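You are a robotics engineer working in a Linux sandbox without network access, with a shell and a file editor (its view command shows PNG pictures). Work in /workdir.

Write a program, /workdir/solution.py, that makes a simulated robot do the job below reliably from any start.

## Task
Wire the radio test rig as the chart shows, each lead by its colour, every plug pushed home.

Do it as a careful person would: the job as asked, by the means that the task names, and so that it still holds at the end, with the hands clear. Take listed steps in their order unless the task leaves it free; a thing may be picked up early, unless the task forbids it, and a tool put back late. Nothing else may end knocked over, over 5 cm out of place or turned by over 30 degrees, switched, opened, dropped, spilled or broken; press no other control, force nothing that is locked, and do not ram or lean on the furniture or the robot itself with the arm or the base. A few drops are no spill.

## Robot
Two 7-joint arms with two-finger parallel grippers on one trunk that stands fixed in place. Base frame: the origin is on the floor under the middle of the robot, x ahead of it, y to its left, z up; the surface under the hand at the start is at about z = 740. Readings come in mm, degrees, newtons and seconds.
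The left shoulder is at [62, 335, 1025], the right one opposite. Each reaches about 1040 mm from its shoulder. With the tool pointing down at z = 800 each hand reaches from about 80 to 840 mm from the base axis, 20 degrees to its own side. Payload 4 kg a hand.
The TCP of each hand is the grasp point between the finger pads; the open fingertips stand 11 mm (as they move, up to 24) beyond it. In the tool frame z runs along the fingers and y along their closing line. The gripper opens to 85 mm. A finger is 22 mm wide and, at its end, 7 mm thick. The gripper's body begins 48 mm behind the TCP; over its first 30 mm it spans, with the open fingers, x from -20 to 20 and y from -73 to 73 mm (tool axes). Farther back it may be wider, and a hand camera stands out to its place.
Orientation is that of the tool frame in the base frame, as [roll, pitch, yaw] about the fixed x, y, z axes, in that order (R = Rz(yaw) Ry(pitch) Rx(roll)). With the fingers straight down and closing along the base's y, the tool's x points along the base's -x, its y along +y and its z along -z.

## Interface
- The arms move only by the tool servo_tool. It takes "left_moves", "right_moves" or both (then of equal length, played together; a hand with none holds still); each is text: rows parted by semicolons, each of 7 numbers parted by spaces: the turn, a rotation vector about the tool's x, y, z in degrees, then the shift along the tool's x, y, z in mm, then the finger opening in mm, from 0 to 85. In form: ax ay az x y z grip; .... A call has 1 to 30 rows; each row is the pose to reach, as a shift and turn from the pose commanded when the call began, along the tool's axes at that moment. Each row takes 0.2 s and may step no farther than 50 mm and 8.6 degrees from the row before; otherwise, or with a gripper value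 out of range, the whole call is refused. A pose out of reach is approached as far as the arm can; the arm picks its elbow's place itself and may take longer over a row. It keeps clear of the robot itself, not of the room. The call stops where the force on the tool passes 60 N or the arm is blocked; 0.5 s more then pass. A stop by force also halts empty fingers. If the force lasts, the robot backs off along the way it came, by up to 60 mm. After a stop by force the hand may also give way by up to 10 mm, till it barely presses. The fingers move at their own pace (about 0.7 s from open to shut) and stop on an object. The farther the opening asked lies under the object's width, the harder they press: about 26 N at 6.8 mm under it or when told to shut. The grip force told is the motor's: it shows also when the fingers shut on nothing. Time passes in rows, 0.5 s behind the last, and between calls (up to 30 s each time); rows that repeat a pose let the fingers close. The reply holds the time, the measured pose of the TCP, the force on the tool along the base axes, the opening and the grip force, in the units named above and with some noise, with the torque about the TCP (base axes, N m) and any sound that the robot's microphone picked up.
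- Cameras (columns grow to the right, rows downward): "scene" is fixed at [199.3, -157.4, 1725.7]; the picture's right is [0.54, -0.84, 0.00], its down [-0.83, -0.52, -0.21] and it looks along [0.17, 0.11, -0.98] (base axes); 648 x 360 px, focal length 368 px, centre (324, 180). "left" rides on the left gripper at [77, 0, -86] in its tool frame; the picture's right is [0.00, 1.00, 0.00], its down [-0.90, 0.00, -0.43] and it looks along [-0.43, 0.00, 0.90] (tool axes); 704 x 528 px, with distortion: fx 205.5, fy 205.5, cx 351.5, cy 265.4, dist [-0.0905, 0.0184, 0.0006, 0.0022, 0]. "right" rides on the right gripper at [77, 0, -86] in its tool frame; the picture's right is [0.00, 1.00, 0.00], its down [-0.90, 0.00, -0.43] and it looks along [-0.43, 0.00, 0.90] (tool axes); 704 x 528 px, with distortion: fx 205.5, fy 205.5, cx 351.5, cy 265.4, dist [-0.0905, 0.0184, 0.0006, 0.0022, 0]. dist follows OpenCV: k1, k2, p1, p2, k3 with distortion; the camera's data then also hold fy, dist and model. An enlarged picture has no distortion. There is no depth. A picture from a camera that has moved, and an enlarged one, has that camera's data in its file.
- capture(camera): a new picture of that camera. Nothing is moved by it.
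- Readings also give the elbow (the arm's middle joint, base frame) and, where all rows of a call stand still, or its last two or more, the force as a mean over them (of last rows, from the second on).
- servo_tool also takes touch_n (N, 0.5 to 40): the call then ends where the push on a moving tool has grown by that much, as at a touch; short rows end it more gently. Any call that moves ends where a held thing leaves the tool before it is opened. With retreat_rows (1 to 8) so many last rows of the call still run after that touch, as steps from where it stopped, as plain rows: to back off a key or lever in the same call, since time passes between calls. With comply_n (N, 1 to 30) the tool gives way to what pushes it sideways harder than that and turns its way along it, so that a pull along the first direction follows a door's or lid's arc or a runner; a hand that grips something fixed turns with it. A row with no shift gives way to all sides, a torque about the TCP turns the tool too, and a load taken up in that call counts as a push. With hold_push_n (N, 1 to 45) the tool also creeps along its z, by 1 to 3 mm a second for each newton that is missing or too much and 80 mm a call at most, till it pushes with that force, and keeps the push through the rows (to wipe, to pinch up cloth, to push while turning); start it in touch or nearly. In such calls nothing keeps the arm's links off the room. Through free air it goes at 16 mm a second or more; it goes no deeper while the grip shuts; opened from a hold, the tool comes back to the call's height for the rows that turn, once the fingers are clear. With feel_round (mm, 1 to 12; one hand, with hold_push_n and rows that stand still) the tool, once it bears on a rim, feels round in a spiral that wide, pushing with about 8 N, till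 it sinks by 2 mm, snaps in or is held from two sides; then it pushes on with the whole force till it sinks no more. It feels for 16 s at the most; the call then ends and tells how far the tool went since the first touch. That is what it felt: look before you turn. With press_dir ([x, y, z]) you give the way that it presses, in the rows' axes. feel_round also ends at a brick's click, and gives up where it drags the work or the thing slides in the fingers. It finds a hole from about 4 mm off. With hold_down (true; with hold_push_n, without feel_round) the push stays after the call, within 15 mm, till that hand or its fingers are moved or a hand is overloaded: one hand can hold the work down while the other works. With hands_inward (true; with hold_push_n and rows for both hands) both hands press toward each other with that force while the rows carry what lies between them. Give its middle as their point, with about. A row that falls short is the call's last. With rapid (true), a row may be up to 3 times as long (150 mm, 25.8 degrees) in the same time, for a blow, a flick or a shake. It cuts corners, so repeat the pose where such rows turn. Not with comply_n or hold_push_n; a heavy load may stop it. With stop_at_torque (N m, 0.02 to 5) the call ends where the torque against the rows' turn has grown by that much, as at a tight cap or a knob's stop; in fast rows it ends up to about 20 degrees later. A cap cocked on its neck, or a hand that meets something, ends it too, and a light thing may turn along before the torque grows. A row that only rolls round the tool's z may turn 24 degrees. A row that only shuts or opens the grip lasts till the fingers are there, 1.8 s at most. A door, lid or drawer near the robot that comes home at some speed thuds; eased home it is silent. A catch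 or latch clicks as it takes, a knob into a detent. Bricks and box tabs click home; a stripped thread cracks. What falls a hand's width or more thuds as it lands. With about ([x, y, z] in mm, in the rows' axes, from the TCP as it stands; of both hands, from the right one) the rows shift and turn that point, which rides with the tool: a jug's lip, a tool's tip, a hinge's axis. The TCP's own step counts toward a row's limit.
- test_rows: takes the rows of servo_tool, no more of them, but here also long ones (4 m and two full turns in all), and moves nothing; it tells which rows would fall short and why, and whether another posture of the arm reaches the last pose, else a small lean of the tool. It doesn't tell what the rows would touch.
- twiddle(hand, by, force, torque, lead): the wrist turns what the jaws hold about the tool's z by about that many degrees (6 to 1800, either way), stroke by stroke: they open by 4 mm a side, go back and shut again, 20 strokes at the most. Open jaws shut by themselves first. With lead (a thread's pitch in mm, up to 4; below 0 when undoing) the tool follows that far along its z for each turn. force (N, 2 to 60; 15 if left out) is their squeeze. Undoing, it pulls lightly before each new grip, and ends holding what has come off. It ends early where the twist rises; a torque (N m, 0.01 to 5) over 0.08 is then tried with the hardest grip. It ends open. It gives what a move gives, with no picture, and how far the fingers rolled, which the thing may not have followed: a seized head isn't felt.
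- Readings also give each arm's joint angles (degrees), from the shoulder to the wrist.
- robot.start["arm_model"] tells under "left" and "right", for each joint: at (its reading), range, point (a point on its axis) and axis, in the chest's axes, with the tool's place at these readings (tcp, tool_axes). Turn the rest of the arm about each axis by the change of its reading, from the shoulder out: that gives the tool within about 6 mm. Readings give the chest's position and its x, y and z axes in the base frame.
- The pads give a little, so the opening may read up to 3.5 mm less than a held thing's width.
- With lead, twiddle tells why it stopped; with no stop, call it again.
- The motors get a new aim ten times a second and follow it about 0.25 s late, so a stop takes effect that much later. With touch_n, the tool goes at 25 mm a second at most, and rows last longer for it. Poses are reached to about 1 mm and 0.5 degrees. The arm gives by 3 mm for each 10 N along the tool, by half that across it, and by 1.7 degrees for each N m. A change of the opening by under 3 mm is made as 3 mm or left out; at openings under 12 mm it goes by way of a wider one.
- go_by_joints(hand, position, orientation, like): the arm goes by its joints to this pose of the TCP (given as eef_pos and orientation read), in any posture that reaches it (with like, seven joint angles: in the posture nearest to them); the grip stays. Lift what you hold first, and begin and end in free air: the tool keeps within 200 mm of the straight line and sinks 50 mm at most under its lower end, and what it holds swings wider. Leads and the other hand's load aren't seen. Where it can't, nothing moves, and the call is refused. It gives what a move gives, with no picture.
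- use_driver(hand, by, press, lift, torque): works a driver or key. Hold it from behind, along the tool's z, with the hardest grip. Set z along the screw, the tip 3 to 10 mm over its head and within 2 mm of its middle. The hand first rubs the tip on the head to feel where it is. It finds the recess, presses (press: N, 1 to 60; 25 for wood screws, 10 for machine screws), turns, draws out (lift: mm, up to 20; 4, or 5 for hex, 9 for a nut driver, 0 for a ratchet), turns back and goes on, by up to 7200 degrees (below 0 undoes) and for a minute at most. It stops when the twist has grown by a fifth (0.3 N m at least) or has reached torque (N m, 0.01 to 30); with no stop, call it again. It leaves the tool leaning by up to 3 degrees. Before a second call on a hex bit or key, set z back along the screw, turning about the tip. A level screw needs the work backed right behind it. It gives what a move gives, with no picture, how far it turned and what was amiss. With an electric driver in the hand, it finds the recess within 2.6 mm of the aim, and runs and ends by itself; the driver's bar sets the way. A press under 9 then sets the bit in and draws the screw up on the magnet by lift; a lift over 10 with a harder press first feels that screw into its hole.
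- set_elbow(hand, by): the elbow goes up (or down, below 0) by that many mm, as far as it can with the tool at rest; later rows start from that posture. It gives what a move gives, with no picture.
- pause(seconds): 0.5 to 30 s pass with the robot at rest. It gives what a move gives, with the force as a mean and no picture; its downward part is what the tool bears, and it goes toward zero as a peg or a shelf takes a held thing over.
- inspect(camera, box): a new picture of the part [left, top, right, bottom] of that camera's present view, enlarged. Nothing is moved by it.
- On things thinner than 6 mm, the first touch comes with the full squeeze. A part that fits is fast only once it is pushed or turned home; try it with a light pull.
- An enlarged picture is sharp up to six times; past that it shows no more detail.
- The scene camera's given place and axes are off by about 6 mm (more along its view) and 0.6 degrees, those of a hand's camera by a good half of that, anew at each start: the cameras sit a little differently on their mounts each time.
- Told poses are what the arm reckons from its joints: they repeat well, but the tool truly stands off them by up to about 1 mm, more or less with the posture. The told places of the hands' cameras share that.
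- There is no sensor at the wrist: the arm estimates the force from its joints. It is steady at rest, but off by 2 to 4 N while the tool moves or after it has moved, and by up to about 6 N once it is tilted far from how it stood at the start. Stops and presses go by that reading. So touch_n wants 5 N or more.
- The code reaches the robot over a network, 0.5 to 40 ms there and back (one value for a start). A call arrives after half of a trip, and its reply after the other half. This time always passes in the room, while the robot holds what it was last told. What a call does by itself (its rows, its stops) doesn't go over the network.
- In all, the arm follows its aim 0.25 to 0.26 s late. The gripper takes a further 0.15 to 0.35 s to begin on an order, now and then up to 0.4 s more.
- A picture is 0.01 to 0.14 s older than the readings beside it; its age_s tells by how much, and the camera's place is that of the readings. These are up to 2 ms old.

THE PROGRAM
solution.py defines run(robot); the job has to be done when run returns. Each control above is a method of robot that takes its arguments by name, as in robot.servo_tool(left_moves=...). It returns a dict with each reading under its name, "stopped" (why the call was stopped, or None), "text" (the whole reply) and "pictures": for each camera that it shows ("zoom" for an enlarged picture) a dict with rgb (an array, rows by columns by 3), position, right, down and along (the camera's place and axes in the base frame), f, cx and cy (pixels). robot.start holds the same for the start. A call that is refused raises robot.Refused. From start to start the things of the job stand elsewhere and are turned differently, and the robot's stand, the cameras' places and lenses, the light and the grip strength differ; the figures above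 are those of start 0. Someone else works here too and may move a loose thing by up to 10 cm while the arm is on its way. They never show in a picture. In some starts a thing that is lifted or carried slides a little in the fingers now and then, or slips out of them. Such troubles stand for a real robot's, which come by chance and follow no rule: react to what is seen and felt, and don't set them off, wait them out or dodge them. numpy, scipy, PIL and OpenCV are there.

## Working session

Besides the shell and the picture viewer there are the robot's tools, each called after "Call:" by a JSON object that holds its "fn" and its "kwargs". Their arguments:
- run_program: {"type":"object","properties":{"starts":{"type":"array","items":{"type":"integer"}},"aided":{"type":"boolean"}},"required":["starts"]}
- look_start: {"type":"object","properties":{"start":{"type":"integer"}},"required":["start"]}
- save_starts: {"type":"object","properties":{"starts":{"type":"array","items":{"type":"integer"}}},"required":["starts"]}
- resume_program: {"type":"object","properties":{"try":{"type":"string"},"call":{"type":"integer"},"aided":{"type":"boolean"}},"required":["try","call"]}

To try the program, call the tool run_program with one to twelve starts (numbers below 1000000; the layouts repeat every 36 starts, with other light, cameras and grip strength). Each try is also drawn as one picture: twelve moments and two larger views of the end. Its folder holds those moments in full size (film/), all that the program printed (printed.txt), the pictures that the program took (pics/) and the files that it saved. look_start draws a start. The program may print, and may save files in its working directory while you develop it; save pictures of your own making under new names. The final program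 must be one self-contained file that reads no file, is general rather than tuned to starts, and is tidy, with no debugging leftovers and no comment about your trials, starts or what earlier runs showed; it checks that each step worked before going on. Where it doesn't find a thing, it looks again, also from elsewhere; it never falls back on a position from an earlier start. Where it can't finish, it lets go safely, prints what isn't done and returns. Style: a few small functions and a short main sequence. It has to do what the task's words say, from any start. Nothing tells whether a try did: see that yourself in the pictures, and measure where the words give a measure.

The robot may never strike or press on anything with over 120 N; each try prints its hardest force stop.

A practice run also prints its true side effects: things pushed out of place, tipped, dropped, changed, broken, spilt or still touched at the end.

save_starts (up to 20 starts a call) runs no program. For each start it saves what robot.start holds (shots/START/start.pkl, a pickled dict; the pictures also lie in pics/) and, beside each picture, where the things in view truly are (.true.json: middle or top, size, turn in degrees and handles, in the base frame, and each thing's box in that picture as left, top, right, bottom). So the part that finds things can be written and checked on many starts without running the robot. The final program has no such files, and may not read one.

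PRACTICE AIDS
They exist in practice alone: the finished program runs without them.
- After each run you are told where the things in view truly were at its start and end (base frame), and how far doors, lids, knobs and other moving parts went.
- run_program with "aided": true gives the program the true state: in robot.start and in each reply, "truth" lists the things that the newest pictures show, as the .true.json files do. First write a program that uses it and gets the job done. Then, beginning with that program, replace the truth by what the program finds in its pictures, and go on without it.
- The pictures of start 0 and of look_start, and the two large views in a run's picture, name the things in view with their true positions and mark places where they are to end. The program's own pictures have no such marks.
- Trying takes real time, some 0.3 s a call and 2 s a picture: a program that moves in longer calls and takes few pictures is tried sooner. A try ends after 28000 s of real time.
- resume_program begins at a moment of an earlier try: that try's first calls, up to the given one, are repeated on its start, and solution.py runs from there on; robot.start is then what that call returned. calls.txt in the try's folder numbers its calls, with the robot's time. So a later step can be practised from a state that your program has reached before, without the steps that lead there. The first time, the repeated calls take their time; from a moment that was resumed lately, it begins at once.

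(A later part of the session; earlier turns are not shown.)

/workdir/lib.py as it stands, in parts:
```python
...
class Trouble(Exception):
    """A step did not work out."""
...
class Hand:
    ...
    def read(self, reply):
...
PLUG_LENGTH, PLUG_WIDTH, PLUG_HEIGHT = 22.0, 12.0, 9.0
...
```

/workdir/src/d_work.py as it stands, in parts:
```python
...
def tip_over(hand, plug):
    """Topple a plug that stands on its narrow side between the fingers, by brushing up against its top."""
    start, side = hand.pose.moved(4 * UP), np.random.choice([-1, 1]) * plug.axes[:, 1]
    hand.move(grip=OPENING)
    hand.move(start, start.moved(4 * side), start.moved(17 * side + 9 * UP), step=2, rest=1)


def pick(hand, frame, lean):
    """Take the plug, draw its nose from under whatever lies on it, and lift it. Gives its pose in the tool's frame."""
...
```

```bash
cd /workdir && cat src/d_work.py; cat src/dev.py
```

```text
# ---------------------------------------------------------------- surveying the bench

CHART = {"1": "yellow", "2": "blue", "3": "white", "4": "green", "5": "red", "6": "orange",
         "ELEVATOR": "yellow", "AILERON": "blue", "THROTTLE": "white", "RUDDER": "green", "BATTERY": "red", "GEAR": "orange"}
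BENCH_DEPTH = 270.0         # from the sockets to the bench's front edge
BENCH_HALF = 315.0          # how far to each side of the rig's middle the bench is free
LOOP_DEPTH = 175.0          # how far from the sockets a plugged lead reaches
Plug = namedtuple("Plug", "colour frame cable under")


def mosaic(tiles, rig):
    """Enlarged views from one place, joined into one picture of the bench that looks straight down."""
    corner, down, right = rig([30, 360, -SOCKET_HEIGHT]), -rig.axes[:, 0], -rig.axes[:, 1]
    rgb = np.max([tile.flatten(corner, down / 2, right / 2, (680, 1440)) for tile in tiles], axis=0)
    f, cx, cy = 2 * (tiles[0].camera.at - corner) @ np.c_[UP, right, down]
    return View(dict(rgb=rgb, f=f, cx=cx, cy=cy, position=tiles[0].camera.at, right=right, down=down, along=-UP))


def middle_of(frame):
    return frame([-PLUG_LENGTH / 2, 0, 0])


class Bench:
    """What one look from above shows: the sockets that are still open and the loose plugs for them."""

    def __init__(self, view, rig, plugged):
        self.view, self.rig, self.masks = view, rig, colour_masks(view)
        self.todo = [name for name in CHART if name not in plugged or not self.occupied(name)]
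        beside_rig = np.arange(len(view.rgb))[:, None] > view.pixels(rig([-10, 0, -SOCKET_HEIGHT]))[1]
        self.masks = {name: mask * beside_rig for name, mask in self.masks.items()}
        self.things = sum(self.masks.values()).clip(0, 1)
        self.plugs = []
        for colour, wanted in Counter(CHART[name] for name in self.todo).items():
            self.find_plugs(colour, wanted)
        logsurvey(view, self.plugs)

    def occupied(self, name):
        changes = lattice([-1, 0, 1], [-2, 0, 2], [0], [0], [0], [0])
        return likeness(self.view, self.masks, CHART[name], socket_at(self.rig, name), changes).max() > 0.35

    def find_plugs(self, colour, wanted):
        for score, frame in spot_plugs(self.view, self.masks, colour):
            known = self.lead(colour)
            if score < 0.6 or len(known) == wanted:
                break
            if any(np.linalg.norm(middle_of(frame) - middle_of(other.frame)) < 9 for other in known):
                continue
            frame, fit = fit_plug([self.view], frame, [3, 3, 0, 0, 0, 10])
            cable = trace_cable(self.view, self.masks, colour, frame)
            shown = self.share(colour, cable[:16])
            cable = cable[np.cumprod(self.rig.local(cable)[:, 0] > -BENCH_DEPTH) > 0]
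            if fit > 0.35 and shown > 0.15 and len(cable) > 1:
                self.plugs.append(Plug(colour, frame, cable, lying_over(self.view, self.masks, colour, frame, cable)))
            if fit > 0.33: log('  seen', colour, score, fit, shown, self.rig.local(frame.at)[:2].round(0), round(frame.yaw), set(self.plugs[-1].under) if self.plugs and self.plugs[-1].frame is frame else 'no')

    def share(self, colour, points):
        return self.view.sample(self.masks[colour], points[None]).mean()

    def lead(self, colour):
        return [plug for plug in self.plugs if plug.colour == colour]

    def anchors(self, colour):
        """The sockets in which this lead already sits."""
        return [socket_at(self.rig, name) for name in CHART if CHART[name] == colour and name not in self.todo]

    def buried(self, plug):
        """How far from the sockets the last cable lies on this plug's lead, as far as plugged leads reach; else 0."""
        depths = [-self.rig.local(point)[0] for points in plug.under.values() for point in points]
        return max([depth for depth in depths if max(depth, -self.rig.local(plug.frame.at)[0]) < LOOP_DEPTH], default=0)

    def clutter(self, frame, along, across):
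        """The share of the bench that isn't bare at these places along and across the frame."""
        return self.view.sample(self.things, frame(lattice(along, across, [0]))[None]).mean()


def survey(hand, plugged):
    """Look the bench over, and again from other places while plugs are missing."""
    poses = [hand.rig @ Frame([x, y * hand.sign, 240], upright())
             for x, y in ((-130, 0), (-160, 110), (-160, -90), (-130, 200), (-190, 50), (-190, 200))]
    benches = []
    for pose in [pose for pose in poses if hand.reaches(pose)][:3]:
        hand.move(pose, grip=85, step=45, rest=2)
        tiles = [hand.look(hand.rig @ offset(x, y, -SOCKET_HEIGHT), [90, 190, 0]) for x in (-55, -225) for y in (-175, 175)]
        benches.append(Bench(mosaic(tiles, hand.rig), hand.rig, plugged))
        if len(benches[-1].plugs) == len(benches[-1].todo):
            break
    return min(benches, key=lambda bench: len(bench.todo) - len(bench.plugs))


# ---------------------------------------------------------------- choosing what to do next

def span_of(colour):
    """The middle between this lead's two sockets, and half their distance."""
    low, high = sorted(SOCKETS[name] for name in CHART if CHART[name] == colour)
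    return (low + high) / 2, (high - low) / 2


def loop_of(colour, rig):
    """The corners of the ground that this lead will cover once it is plugged in."""
    middle, half = span_of(colour)
    corners = [(20, half + 15), (-55, half + 15), (half / 2 - 190, 35)]
    return rig([(x, middle + side * y, 0) for x, y in corners for side in (-1, 1)])


def within(points, frame):
    """Whether a plug lies on the ground that these points span."""
    hull = cv2.convexHull(np.float32(points[:, :2]))
    return any(cv2.pointPolygonTest(hull, tuple(frame([x, 0, 0])[:2]), False) > 0 for x in (8, -28))


def harm(bench, first, second):
    """What it costs to plug in the first lead while the second is still loose."""
    loop = loop_of(first, bench.rig)
    path = np.concatenate([loop] + [plug.cable for plug in bench.lead(first)])
    pinned = any(second in plug.under for plug in bench.lead(first))
    buried = sum(within(loop, plug.frame) for plug in bench.lead(second))
    swept = sum(within(path, plug.frame) for plug in bench.lead(second))
    return 20 * pinned + 2 * buried + swept


def lead_order(bench):
    """The leads that are begun, then the others in the least harmful order."""
    colours = sorted({plug.colour for plug in bench.plugs})
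    costs = {pair: harm(bench, *pair) for pair in permutations(colours, 2)}
    order = min(permutations(colours), key=lambda order: sum(costs[pair] for pair in combinations(order, 2)))
    log('  order', order, sum(costs[pair] for pair in combinations(order, 2)))
    return sorted(order, key=lambda colour: not bench.anchors(colour))


def crowded(bench, plug):
    """Whether another plug, or the raised end of a seated lead, is where the fingers must go."""
    others = [(other.frame, 28) for other in bench.plugs if other is not plug]
    others += [(socket_at(bench.rig, name), 55) for name in CHART if name not in bench.todo]
    shapes = [frame(lattice(range(-length, 9, 3), [-6, 0, 6], [0])) for frame, length in others]
    return any((np.abs(plug.frame.local(shape) + [14, 0, 0])[:, :2] < [13, 17]).all(1).any() for shape in shapes)


def tries(tried, plug):
    """How often the plug has been tackled where it lies now."""
    return sum(other.colour == plug.colour and np.linalg.norm(other.frame.at - plug.frame.at) < 8 for other in tried)


def next_job(bench, colour, tried):
    """Which plug of this lead goes to which socket: by a short way that leads away from the other plug."""
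    def cost(plug, name):
        socket = socket_at(bench.rig, name).at
        across = any((socket[1] - mate.frame.at[1]) * np.sign(plug.frame.at[1] - mate.frame.at[1]) < 25
                     for mate in bench.lead(colour) if mate is not plug)
        return np.linalg.norm(plug.frame.at - socket) + 90 * across + 150 * crowded(bench, plug) + 60 * tries(tried, plug)
    return min(((plug, name) for plug in bench.lead(colour) for name in bench.todo if CHART[name] == colour), key=lambda job: cost(*job))


def free_place(bench, plug, earlier):
    """A bare place for the plug, behind whatever buries it and clear of the loops that the earlier leads will make."""
    heading = turn(plug.frame.yaw - np.clip(plug.frame.yaw - bench.rig.yaw, -60, 60))
    nearest, loops = max(70, bench.buried(plug) + 20), [loop_of(colour, bench.rig) for colour in earlier]

    def cost(frame):
        x, y, _ = bench.rig.local(frame.at)
        shift = np.linalg.norm(frame.at - plug.frame.at)
        aside = np.linalg.norm(plug.cable - frame([-30, 0, 0]), axis=1).min()
        taut = any(np.linalg.norm(frame.at - anchor.at) > 220 for anchor in bench.anchors(plug.colour))
        barred = shift < 30 or not nearest < -x < BENCH_DEPTH - 55 or abs(y) > BENCH_HALF - 25
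        in_the_way = sum(within(loop, frame @ offset(10)) / 3 ** k for k, loop in enumerate(loops))
        return (2000 * barred + 1000 * (taut + in_the_way) + shift + 2 * aside + abs(y - span_of(plug.colour)[0]) / 2
                + 700 * bench.clutter(frame, range(-32, 14, 2), np.r_[-22:-4, 5:23]))
    return min((Frame(plug.frame.at + shift, heading) for shift in lattice(range(-200, 81, 10), range(-80, 81, 10), [0])), key=cost)


# ---------------------------------------------------------------- handling plugs

HOVER = 50.0                # how far above the bench a plug is carried
STANDOFF = 20.0             # how far before its socket a plug is lined up
OPENING = 17.0
LEANS = (8, 14, 2, 20, -4, 26, -10)     # of the fingers on a plug, the best first


def pinch(frame, lean, clearance):
    """The tool's pose with the fingertips at the frame's origin, but no lower than this above the bench."""
    axes = frame.axes @ upright(0, lean)
    lowest = frame.at[2] - 11 * abs(axes[2, 0])
    return Frame(frame.at - FINGERTIP * axes[:, 2] + max(0.0, BENCH_Z + clearance - lowest) * UP, axes)


def grasp(plug, lean):
    return pinch(plug @ offset(-14 + 0.45 * min(lean, 0), 0, -1), lean, 1.5)


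def let_go(hand):
    hand.move(grip=OPENING)
    hand.rise(100)


def stroke(bench, plug, goal):
    """Where to take the plug's cable, behind whatever buries it, and where to pull it for the plug to near the goal."""
    cable, change = plug.cable, goal @ plug.frame.inverse()
    best = np.clip(-plug.frame.local(goal.at)[0] / 5, 6, 20)
    strokes = []
    for k in range(3, min(len(cable) - 2, 30)):
        start = Frame(cable[k] - 5 * UP, turn(np.degrees(np.arctan2(*(cable[k - 2] - cable[k + 2])[1::-1]))))
        start = start @ Frame([0, 0, 0], turn(180 * (start.axes[0, 0] + (change @ start).axes[0, 0] < 0)))
        x, y, _ = bench.rig.local(start.at)
        cost = (bench.clutter(start, range(-12, 13), np.r_[-16:-3, 4:17]) - bench.share(plug.colour, cable[k - 2:k + 3]) / 2
                + abs(k - best) / 200 + (-x < bench.buried(plug) + 10))
        for share in (1, 0.8, 0.6, 0.4, 0.2):
            end = start.toward(change @ start, share)
            slack = [CABLE_LENGTH - 5 * k - np.linalg.norm(end.at - anchor([-30, 0, 0])) for anchor in bench.anchors(plug.colour)]
            if bench.rig.local(end.at)[0] > -BENCH_DEPTH - 15 and abs(y) < BENCH_HALF and min(slack, default=50) > 40:
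                strokes.append((cost + (1 - share) / 10, start, end))
                break
    if not strokes:
        raise Trouble(f"the {plug.colour} cable can't be pulled")
    return min(strokes, key=lambda entry: entry[0])[1:]


def drag(hands, bench, plug, goal):
    """Pull a plug toward the goal by its own cable."""
    spots = stroke(bench, plug, goal)

    def route(_, lean):
        start, end = pinch(spots[0], lean, -0.3), pinch(spots[1], lean - 15 * np.sign(spots[1].axes[0, 0]), 5)
        return [start.moved(HOVER * UP), start, end, end.moved(HOVER * UP)]
    hand, lean = choose_hand(hands, (0, -10, 10, -20), route)
    above, start, end, _ = route(hand, lean)
    log('DRAG', plug.colour, hand.side, round(bench.buried(plug)), lean, bench.rig.local(plug.frame.at)[:2].round(0), bench.rig.local(goal.at)[:2].round(0), bench.rig.local([f.at for f in spots])[:, 0].round(0), hand.text.split('\n')[0])
    hand.go(above, grip=13)
    hand.go(start.moved(12 * UP), rest=1, touch_n=10)
    hand.move(start, step=3, touch_n=8)
    hand.move(grip=0, rest=1)
    log('  shut', hand.width, hand.pose.at - start.at)
    if hand.width > CABLE + 1:
        raise Trouble("the fingers did not close on the cable alone")
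    hand.go(hand.pose.moved(6 * UP), end, step=5, touch_n=8)
    let_go(hand)


def look_closely(hand, plug, lean):
    """The plug's exact pose, from two sides, for it may lie raised or tilted."""
    above = grasp(plug.frame, lean).moved(HOVER * UP)
    sides = [above.moved(plug.frame.axes @ [0, y, 20]) for y in (-80, 80)]
    views = []
    for pose in min(sides, key=lambda side: abs(side.at[1] - hand.rig.at[1]) + 1000 * (not hand.reaches(side))), above:
        hand.go(pose, grip=OPENING, rest=2)
        views.append(hand.look(plug.frame @ offset(-11, 0, 5), [32, 32, 12]))
    changes = scatter(6000, [14, 12, 13, 0, 0, 15]) + [0, 0, 10, 0, 0, 0]
    seen = [(view, colour_masks(view)) for view in views]
    scores = np.mean([likeness(view, masks, plug.colour, plug.frame, changes) for view, masks in seen], axis=0)
    rough = shifted(plug.frame, np.median(changes[np.argsort(-scores)[:8]], axis=0))
    frame, fit = fit_plug(views, rough, [3, 2, 4, 20, 15, 8])
    flat, flat_fit = fit_plug(views, plug.frame, [4, 4, 0, 0, 0, 8])
    log('  close', scores.max(), 'free', fit, fr(plug.frame.inverse() @ frame), 'flat', flat_fit, fr(plug.frame.inverse() @ flat))
    logviews('close', views, plug=plug.frame, frame=frame)
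    if flat_fit > fit - 0.02:
        frame, fit = flat, flat_fit
    if fit < 0.3 or scores.max() < 0.45:
        raise Trouble(f"the {plug.colour} plug is no longer where it lay")
    if any(covered(view, masks, plug.colour, frame) for view, masks in seen):
        raise Trouble(f"a cable lies on the {plug.colour} plug")
    return Frame(frame.at, turn(frame.yaw, -np.degrees(np.arcsin(frame.axes[2, 0]))))


def see_held(hand, held):
    """Where the plug now sits in the fingers, and the view that showed it."""
    if hand.width < PLUG_WIDTH - 2:
        raise Trouble("the plug has slipped out")
    view = hand.look(hand.pose @ held, [25, 25, 5])
    tool = view.told @ hand.mount.inverse()
    frame, fit = fit_plug([view], tool @ held, [6, 2, 0, 0, 15, 0])
    log('  held', fit, fr((tool @ held).inverse() @ frame), 'w', hand.width)
    if fit < 0.33:
        raise Trouble("the plug has slipped")
    return tool.inverse() @ frame, view


def tip_over(hand, plug):
    """Topple a plug that stands on its narrow side between the fingers, by brushing up against its top."""
    start, side = hand.pose.moved(4 * UP), np.random.choice([-1, 1]) * plug.axes[:, 1]
    hand.move(grip=OPENING)
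    hand.move(start, start.moved(4 * side), start.moved(17 * side + 9 * UP), step=2, rest=1)


def pick(hand, frame, lean):
    """Take the plug, draw its nose from under whatever lies on it, and lift it. Gives its pose in the tool's frame."""
    pose = grasp(frame, lean)
    if not (hand.move(pose.moved(16 * UP), rest=1, touch_n=10) and hand.move(pose, step=5, touch_n=8)):
        raise Trouble("the fingers met something beside the plug")
    hand.move(grip=0, rest=1)
    log('  grip', hand.width, hand.force, hand.pose.at - pose.at)
    if abs(hand.width - PLUG_HEIGHT) < 1:
        tip_over(hand, frame)
        raise Trouble("the plug lay on its side")
    if abs(hand.width - PLUG_WIDTH) > 1.5:
        raise Trouble("the fingers did not close on the plug alone")
    held = see_held(hand, pose.inverse() @ frame)[0]
    back = pose.moved(-14 * frame.axes[:, 0] + 3 * UP)
    hand.go(pose.moved(3 * UP), back, back.moved((BENCH_Z + HOVER - frame.at[2]) * UP), step=15)
    return held


def way_over(start, end, anchors):
    """Poses that arch over the lead's other plug, so that the slack sweeps nothing along."""
    poses = []
    for anchor in anchors:
        for share in (0.2, 0.4, 0.6, 0.8, 1.0):
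            pose = start.toward(end, share)
            room = np.sqrt(max(200 ** 2 - np.sum((pose.at - anchor([-20, 0, 0]))[:2] ** 2), 0)) - 25
            poses.append(pose.moved(np.clip(room, 0, abs(end.at[1] - start.at[1]) * 0.7) * UP))
    return poses + [end]


def push_home(hand, held, socket):
    """Push the held plug into the socket, feeling round for it if need be. Tells whether it snapped in."""
    for feel in (False, True):
        held, view = see_held(hand, held)
        spot, score = spot_socket(view, socket, 3)
        home = socket @ offset(y=socket.local(spot)[1] * (score > 0.6)) @ held.inverse()
        log('  socket', score, socket.local(spot), hand.force)
        along = socket.axes[:, 0]
        hand.go(home.moved(-10 * along), step=5, rest=1)
        if feel:
            hand.move(rest=1, hold_push_n=20, feel_round=3, press_dir=held.axes[:, 0].tolist())
        else:
            hand.move(home.moved(9 * along), home, step=2.5, touch_n=22)
        log('  push', feel, "snap" in hand.text, socket.local((hand.pose @ held).at), hand.force)
        if "snap" in hand.text:
            return True
        hand.go(home.moved(-STANDOFF * along), step=5, rest=2)
    return False


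def plug_in(hands, bench, plug, name):
    def route(hand, lean):
        take, put = grasp(plug.frame, lean), grasp(socket_at(hand.rig, name) @ offset(10), lean)
        return [take.moved(HOVER * UP), take, take.moved(HOVER * UP), put.moved(30 * UP), put]
    hand, lean = choose_hand(hands, LEANS, route)
    log('PLAN', plug.colour, name, hand.side, lean, hand.text.split('\n')[0])
    held = pick(hand, look_closely(hand, plug, lean), lean)
    socket = socket_at(hand.rig, name)
    ready = socket @ offset(-STANDOFF) @ held.inverse()
    mates = bench.anchors(plug.colour) + [mate.frame for mate in bench.lead(plug.colour) if mate is not plug]
    arch = way_over(hand.pose, ready.moved(25 * UP), [] if bench.buried(plug) else mates[:1])
    hand.go(*filter(hand.reaches, arch[:-1]), arch[-1], step=25)
    log('  carried', hand.force, 'arch', round(max(p.at[2] for p in arch) - arch[-1].at[2]))
    hand.go(ready, step=10, rest=2)
    if not push_home(hand, held, socket):
        raise Trouble("the plug did not go home")
    let_go(hand)


def lay_down(hand):
    """Let go of whatever the hand holds, close over the bench and clear of the rig."""
    if hand.grip == 0 and hand.width > 1:
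        tip = hand.rig.local(hand.pose([0, 0, FINGERTIP]))
        if tip[2] > 12 - SOCKET_HEIGHT:
            back = hand.pose.moved(hand.rig.axes @ [min(0, -95 - tip[0]), 0, 0])
            hand.move(back, back.moved((8 - SOCKET_HEIGHT - tip[2]) * UP), step=5, touch_n=8)
    let_go(hand)


def standing_proud(hands, group):
    """Look closely at this group of sockets; gives those whose plugs stand out or lie askew."""
    def route(hand, lean):
        return [hand.eyeing(group_at(hand.rig, group)([-12, 0, 0]), upright(hand.rig.yaw, lean), 200)]
    hand, lean = choose_hand(hands, (0, 10, -10, 20), route)
    hand.go(*route(hand, lean), grip=85, rest=2)
    view = hand.look(group_at(hand.rig, group) @ offset(-15), [25, 85, 5])
    sockets = {name: socket_at(hand.rig, name) for name in group}
    depths = {name: socket.local(fit_plug([view], socket @ offset(-3), [5, 2, 0, 0, 0, 6])[0].at)[0] for name, socket in sockets.items()}
    log('  final', {k: round(float(v), 2) for k, v in depths.items()})
    return [name for name in group if depths[name] < max(-1.2, max(depths.values()) - 0.6)]


def press_home(hands, name):
    """Take a plug that sits in its socket and push it all the way in."""
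    def route(hand, lean):
        pose = grasp(socket_at(hand.rig, name), lean)
        return [pose.moved(35 * UP), pose]
    hand, lean = choose_hand(hands, LEANS, route)
    above, pose = route(hand, lean)
    log('PRESS', name, hand.side, lean)
    hand.go(above, grip=OPENING)
    hand.go(pose, step=5, touch_n=8)
    hand.move(grip=0, rest=1)
    hand.move(pose.moved(9 * hand.rig.axes[:, 0]), step=2.5, touch_n=22)
    log('  pressed', hand.width, hand.rig.local(hand.pose.at) - hand.rig.local(pose.at), hand.force, 'snap' in hand.text)
    let_go(hand)


def to_be_moved(bench, plug, later, tried):
    """The plug that has to be pulled elsewhere before this one is taken, if any."""
    for own in sorted(bench.lead(plug.colour), key=lambda own: -own.frame.at[0]):
        if bench.buried(own) and tries(tried, own) < 2 or crowded(bench, own) and not tries(tried, own):
            return own
    if tries(tried, plug) % 3 != 2 if crowded(bench, plug) else tries(tried, plug) % 2:
        return plug
    for other in bench.plugs:
        if other.colour in later and within(loop_of(plug.colour, bench.rig), other.frame) and not tries(tried, other):
            if bench.anchors(plug.colour) or plug.colour not in other.under:
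                return other


def wire_up(hands):
    """Plug in lead after lead until all are seen to be home. Gives the sockets where that isn't so."""
    plugged, tried, todo, pressed = PLUGGED, [], list(CHART), []
    for _ in range(ROUNDS):
        try:
            bench = survey(hands[0], plugged)
            todo = bench.todo or [name for group in GROUPS for name in standing_proud(hands, group)]
            order = lead_order(bench)
            jobs = [job for job in (next_job(bench, colour, tried) for colour in order) if tries(tried, job[0]) < 6]
            proud = [name for name in todo if name not in bench.todo and pressed.count(name) < 2]
            if proud:
                pressed.append(proud[0])
                press_home(hands, proud[0])
            elif jobs:
                plug, name = min(jobs, key=lambda job: tries(tried, job[0]) // 3)
                order = order[order.index(plug.colour):]
                moved = to_be_moved(bench, plug, order[1:], tried)
                tried.append(moved or plug)
                if moved:
                    drag(hands, bench, moved, free_place(bench, moved, order[:order.index(moved.colour)]))
                else:
                    plug_in(hands, bench, plug, name)
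                    plugged.add(name)
            else:
                break
        except (Trouble, hands[0].robot.Refused) as trouble:
            log('TROUBLE', trouble)
            lay_down(hands[0])
            take_over(hands, hands[1])
    return todo


def run(robot):
    hands = [Hand(robot, "left"), Hand(robot, "right")]
    try:
        for hand in hands:
            hand.flip_wrist()
        rig = find_rig(hands)
        for hand in hands[::-1]:
            hand.rig = rig = calibrate(take_over(hands, hand), rig)
        todo = wire_up(hands)
        print("Not plugged in: " + ", ".join(todo) if todo else "All twelve plugs are home.")
        hands[0].park()
    except (Trouble, robot.Refused) as trouble:
        print("The wiring is not finished:", trouble)

import pickle, time
np.set_printoptions(suppress=True, linewidth=200, precision=2)
def log(*a):
    print(*[round(float(x), 2) if isinstance(x, (float, np.floating)) else x for x in a], file=open('log.txt', 'a'))
def dump(name, obj):
    pickle.dump(obj, open(name + '.pkl', 'wb'))
def vd(v):
    return dict(rgb=v.rgb, f=v.f, cx=v.centre[0], cy=v.centre[1], position=v.camera.at, right=v.camera.axes[:, 0], down=v.camera.axes[:, 1], along=v.camera.axes[:, 2])
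def logmove(hand, aim):
    extra = [l[:90] for l in hand.text.split('\n') if not l.startswith(('left_', 'right_', 'chest', 'time', 'stops so far', 'hardest press', 'stopped', 'heard: snap')) and 'joints allow a turn' not in l]
    short = np.linalg.norm(hand.pose.at - aim.at)
    if hand.rig and hand.side == 'right' and hand.elbow[1] < ELBOW[0] - 5:
        ELBOW[0] = hand.elbow[1]; log('  elbow', hand.elbow[1], 'rig', round(hand.rig.at[1]), aim.at.round(0), round((aim @ Frame([0, 0, 0], np.diag([-1., 1, -1]))).yaw), hand.joints.round(0))
    if extra or hand.stopped or short > 13:
        log('   mv', hand.side, hand.text.split('\n')[0][8:], aim.at.round(0), 'short', round(short), 'F', hand.force.round(0), 'w', hand.width, (hand.stopped or '')[15:75], extra, hand.joints.round(0))
def fr(f):
    return f'{f.at.round(1)} {Rotation.from_matrix(f.axes).as_euler("xyz", degrees=True).round(1)}'
SEQ = [0]
ELBOW = [-300]
def logsurvey(view, plugs):
    SEQ[0] += 1
    d = vd(view); rgb = d.pop('rgb')
    cv2.imwrite(f'sv{SEQ[0]:02d}.jpg', rgb[..., ::-1], [cv2.IMWRITE_JPEG_QUALITY, 97])
    dump(f'sv{SEQ[0]:02d}', dict(view=d, plugs=[(p.colour, p.frame.at, p.frame.axes, p.cable, set(p.under), 0) for p in plugs]))
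    log('survey', SEQ[0])
def logviews(tag, views, **k):
    SEQ.append(0)
    dump(f'{tag}{SEQ[0]:02d}_{len(SEQ)}', dict(views=[dict(vd(v), rgb=cv2.imencode('.jpg', v.rgb, [1, 95])[1]) for v in views], **{n: (f.at, f.axes) for n, f in k.items()}))

ROUNDS = 45
PLUGGED = set()
```

```bash
cd /workdir && ls runs | awk -F_start '{a[$1]=a[$1]" "$2"("$2%36")"} END{for(k in a) print k, a[k]}' | sort | tail -14; cat lg.sh; nproc; df -h /workdir | tail -1
```

```text
012  0(0) 10(10) 5(5) 64(28)
013  0(0)
014  10(10)
015  10(10)
016  0(0) 11(11) 13(13) 21(21) 5(5) 64(28)
017  0(0) 10(10) 11(11) 12(12) 13(13) 21(21) 33(33) 35(35) 5(5) 64(28)
018  10009(1) 1010(2) 11019(3) 12028(4) 2033(17) 3016(28) 4010(14) 5012(8) 6030(18) 7006(22) 8015(23) 9031(31)
019  1089(9) 12028(4) 1455(15) 1816(16) 2179(19) 2540(20) 3016(28) 366(6) 4010(14) 7006(22) 727(7) 8015(23)
020  1089(9) 12028(4) 21624(24) 21661(25) 21698(26) 21737(29) 21774(30) 21814(34) 3016(28) 366(6) 7006(22) 8015(23)
021  21774(30)
022  21774(30)
023  21774(30)
024  21774(30)
025  21774(30)
grep -E "^(survey|DRAG|PLAN|TROUBLE|   mv|NOTE|  push True|  push False False)" runs/$1/log.txt | sed -E 's/time_s: [0-9.]+//; s/  +/ /g; s/\(right hand\)|\(left hand\)//; s/the force on the tool changed by as much as/touch/; s/(left|right) hand out of reach, approached as far as the arm can/OOR/; s/PLAN ([a-z])[a-z]+ ([A-Z0-9]{1,3})[A-Z]* ([lr])[a-z]+ /\1>\2 \3/; s/survey /#/; s/ \[[-0-9. ]+\]$//; s/TROUBLE the (fingers |plug )?/!!/; s/mv (l|r)[a-z]+ [0-9.]+ \[[-0-9. ]+\]/mv/; s/DRAG ([a-z])[a-z]+ ([lr])[a-z]+ ([0-9]+) [-0-9]+/DRAG \1\3/; s/\. / /g; s/\.\]/]/g' | cut -c1-${2:-110} | tr '\n' ' ' | sed 's/  */ /g'; echo
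2
/dev/vda        252G  7.3G   74G   9% /
```

```bash
cd /workdir && cp -r src src_v6pre && python3 - <<'PY'
import re
s=open('src/d_work.py').read()
a=s.index('def tip_over'); b=s.index('def pick(')
s=s[:a]+s[b:]
s=s.replace('''    if abs(hand.width - PLUG_HEIGHT) < 1:
        tip_over(hand, frame)
        raise Trouble("the plug lay on its side")
''','')
s=s.replace("the fingers did not close on the plug alone","the fingers did not close on the plug's sides alone")
open('src/d_work.py','w').write(s)
PY
sed -i 's/^ROUNDS = 45/ROUNDS = 55/' src/dev.py; sh build.sh; python3 -c "
print([36*k+l for k,l in zip(range(900,912),[0,1,2,3,5,7,8,10,11,12,13,14])])"
```

```text
[32400, 32437, 32474, 32511, 32549, 32587, 32624, 32662, 32699, 32736, 32773, 32810]
```

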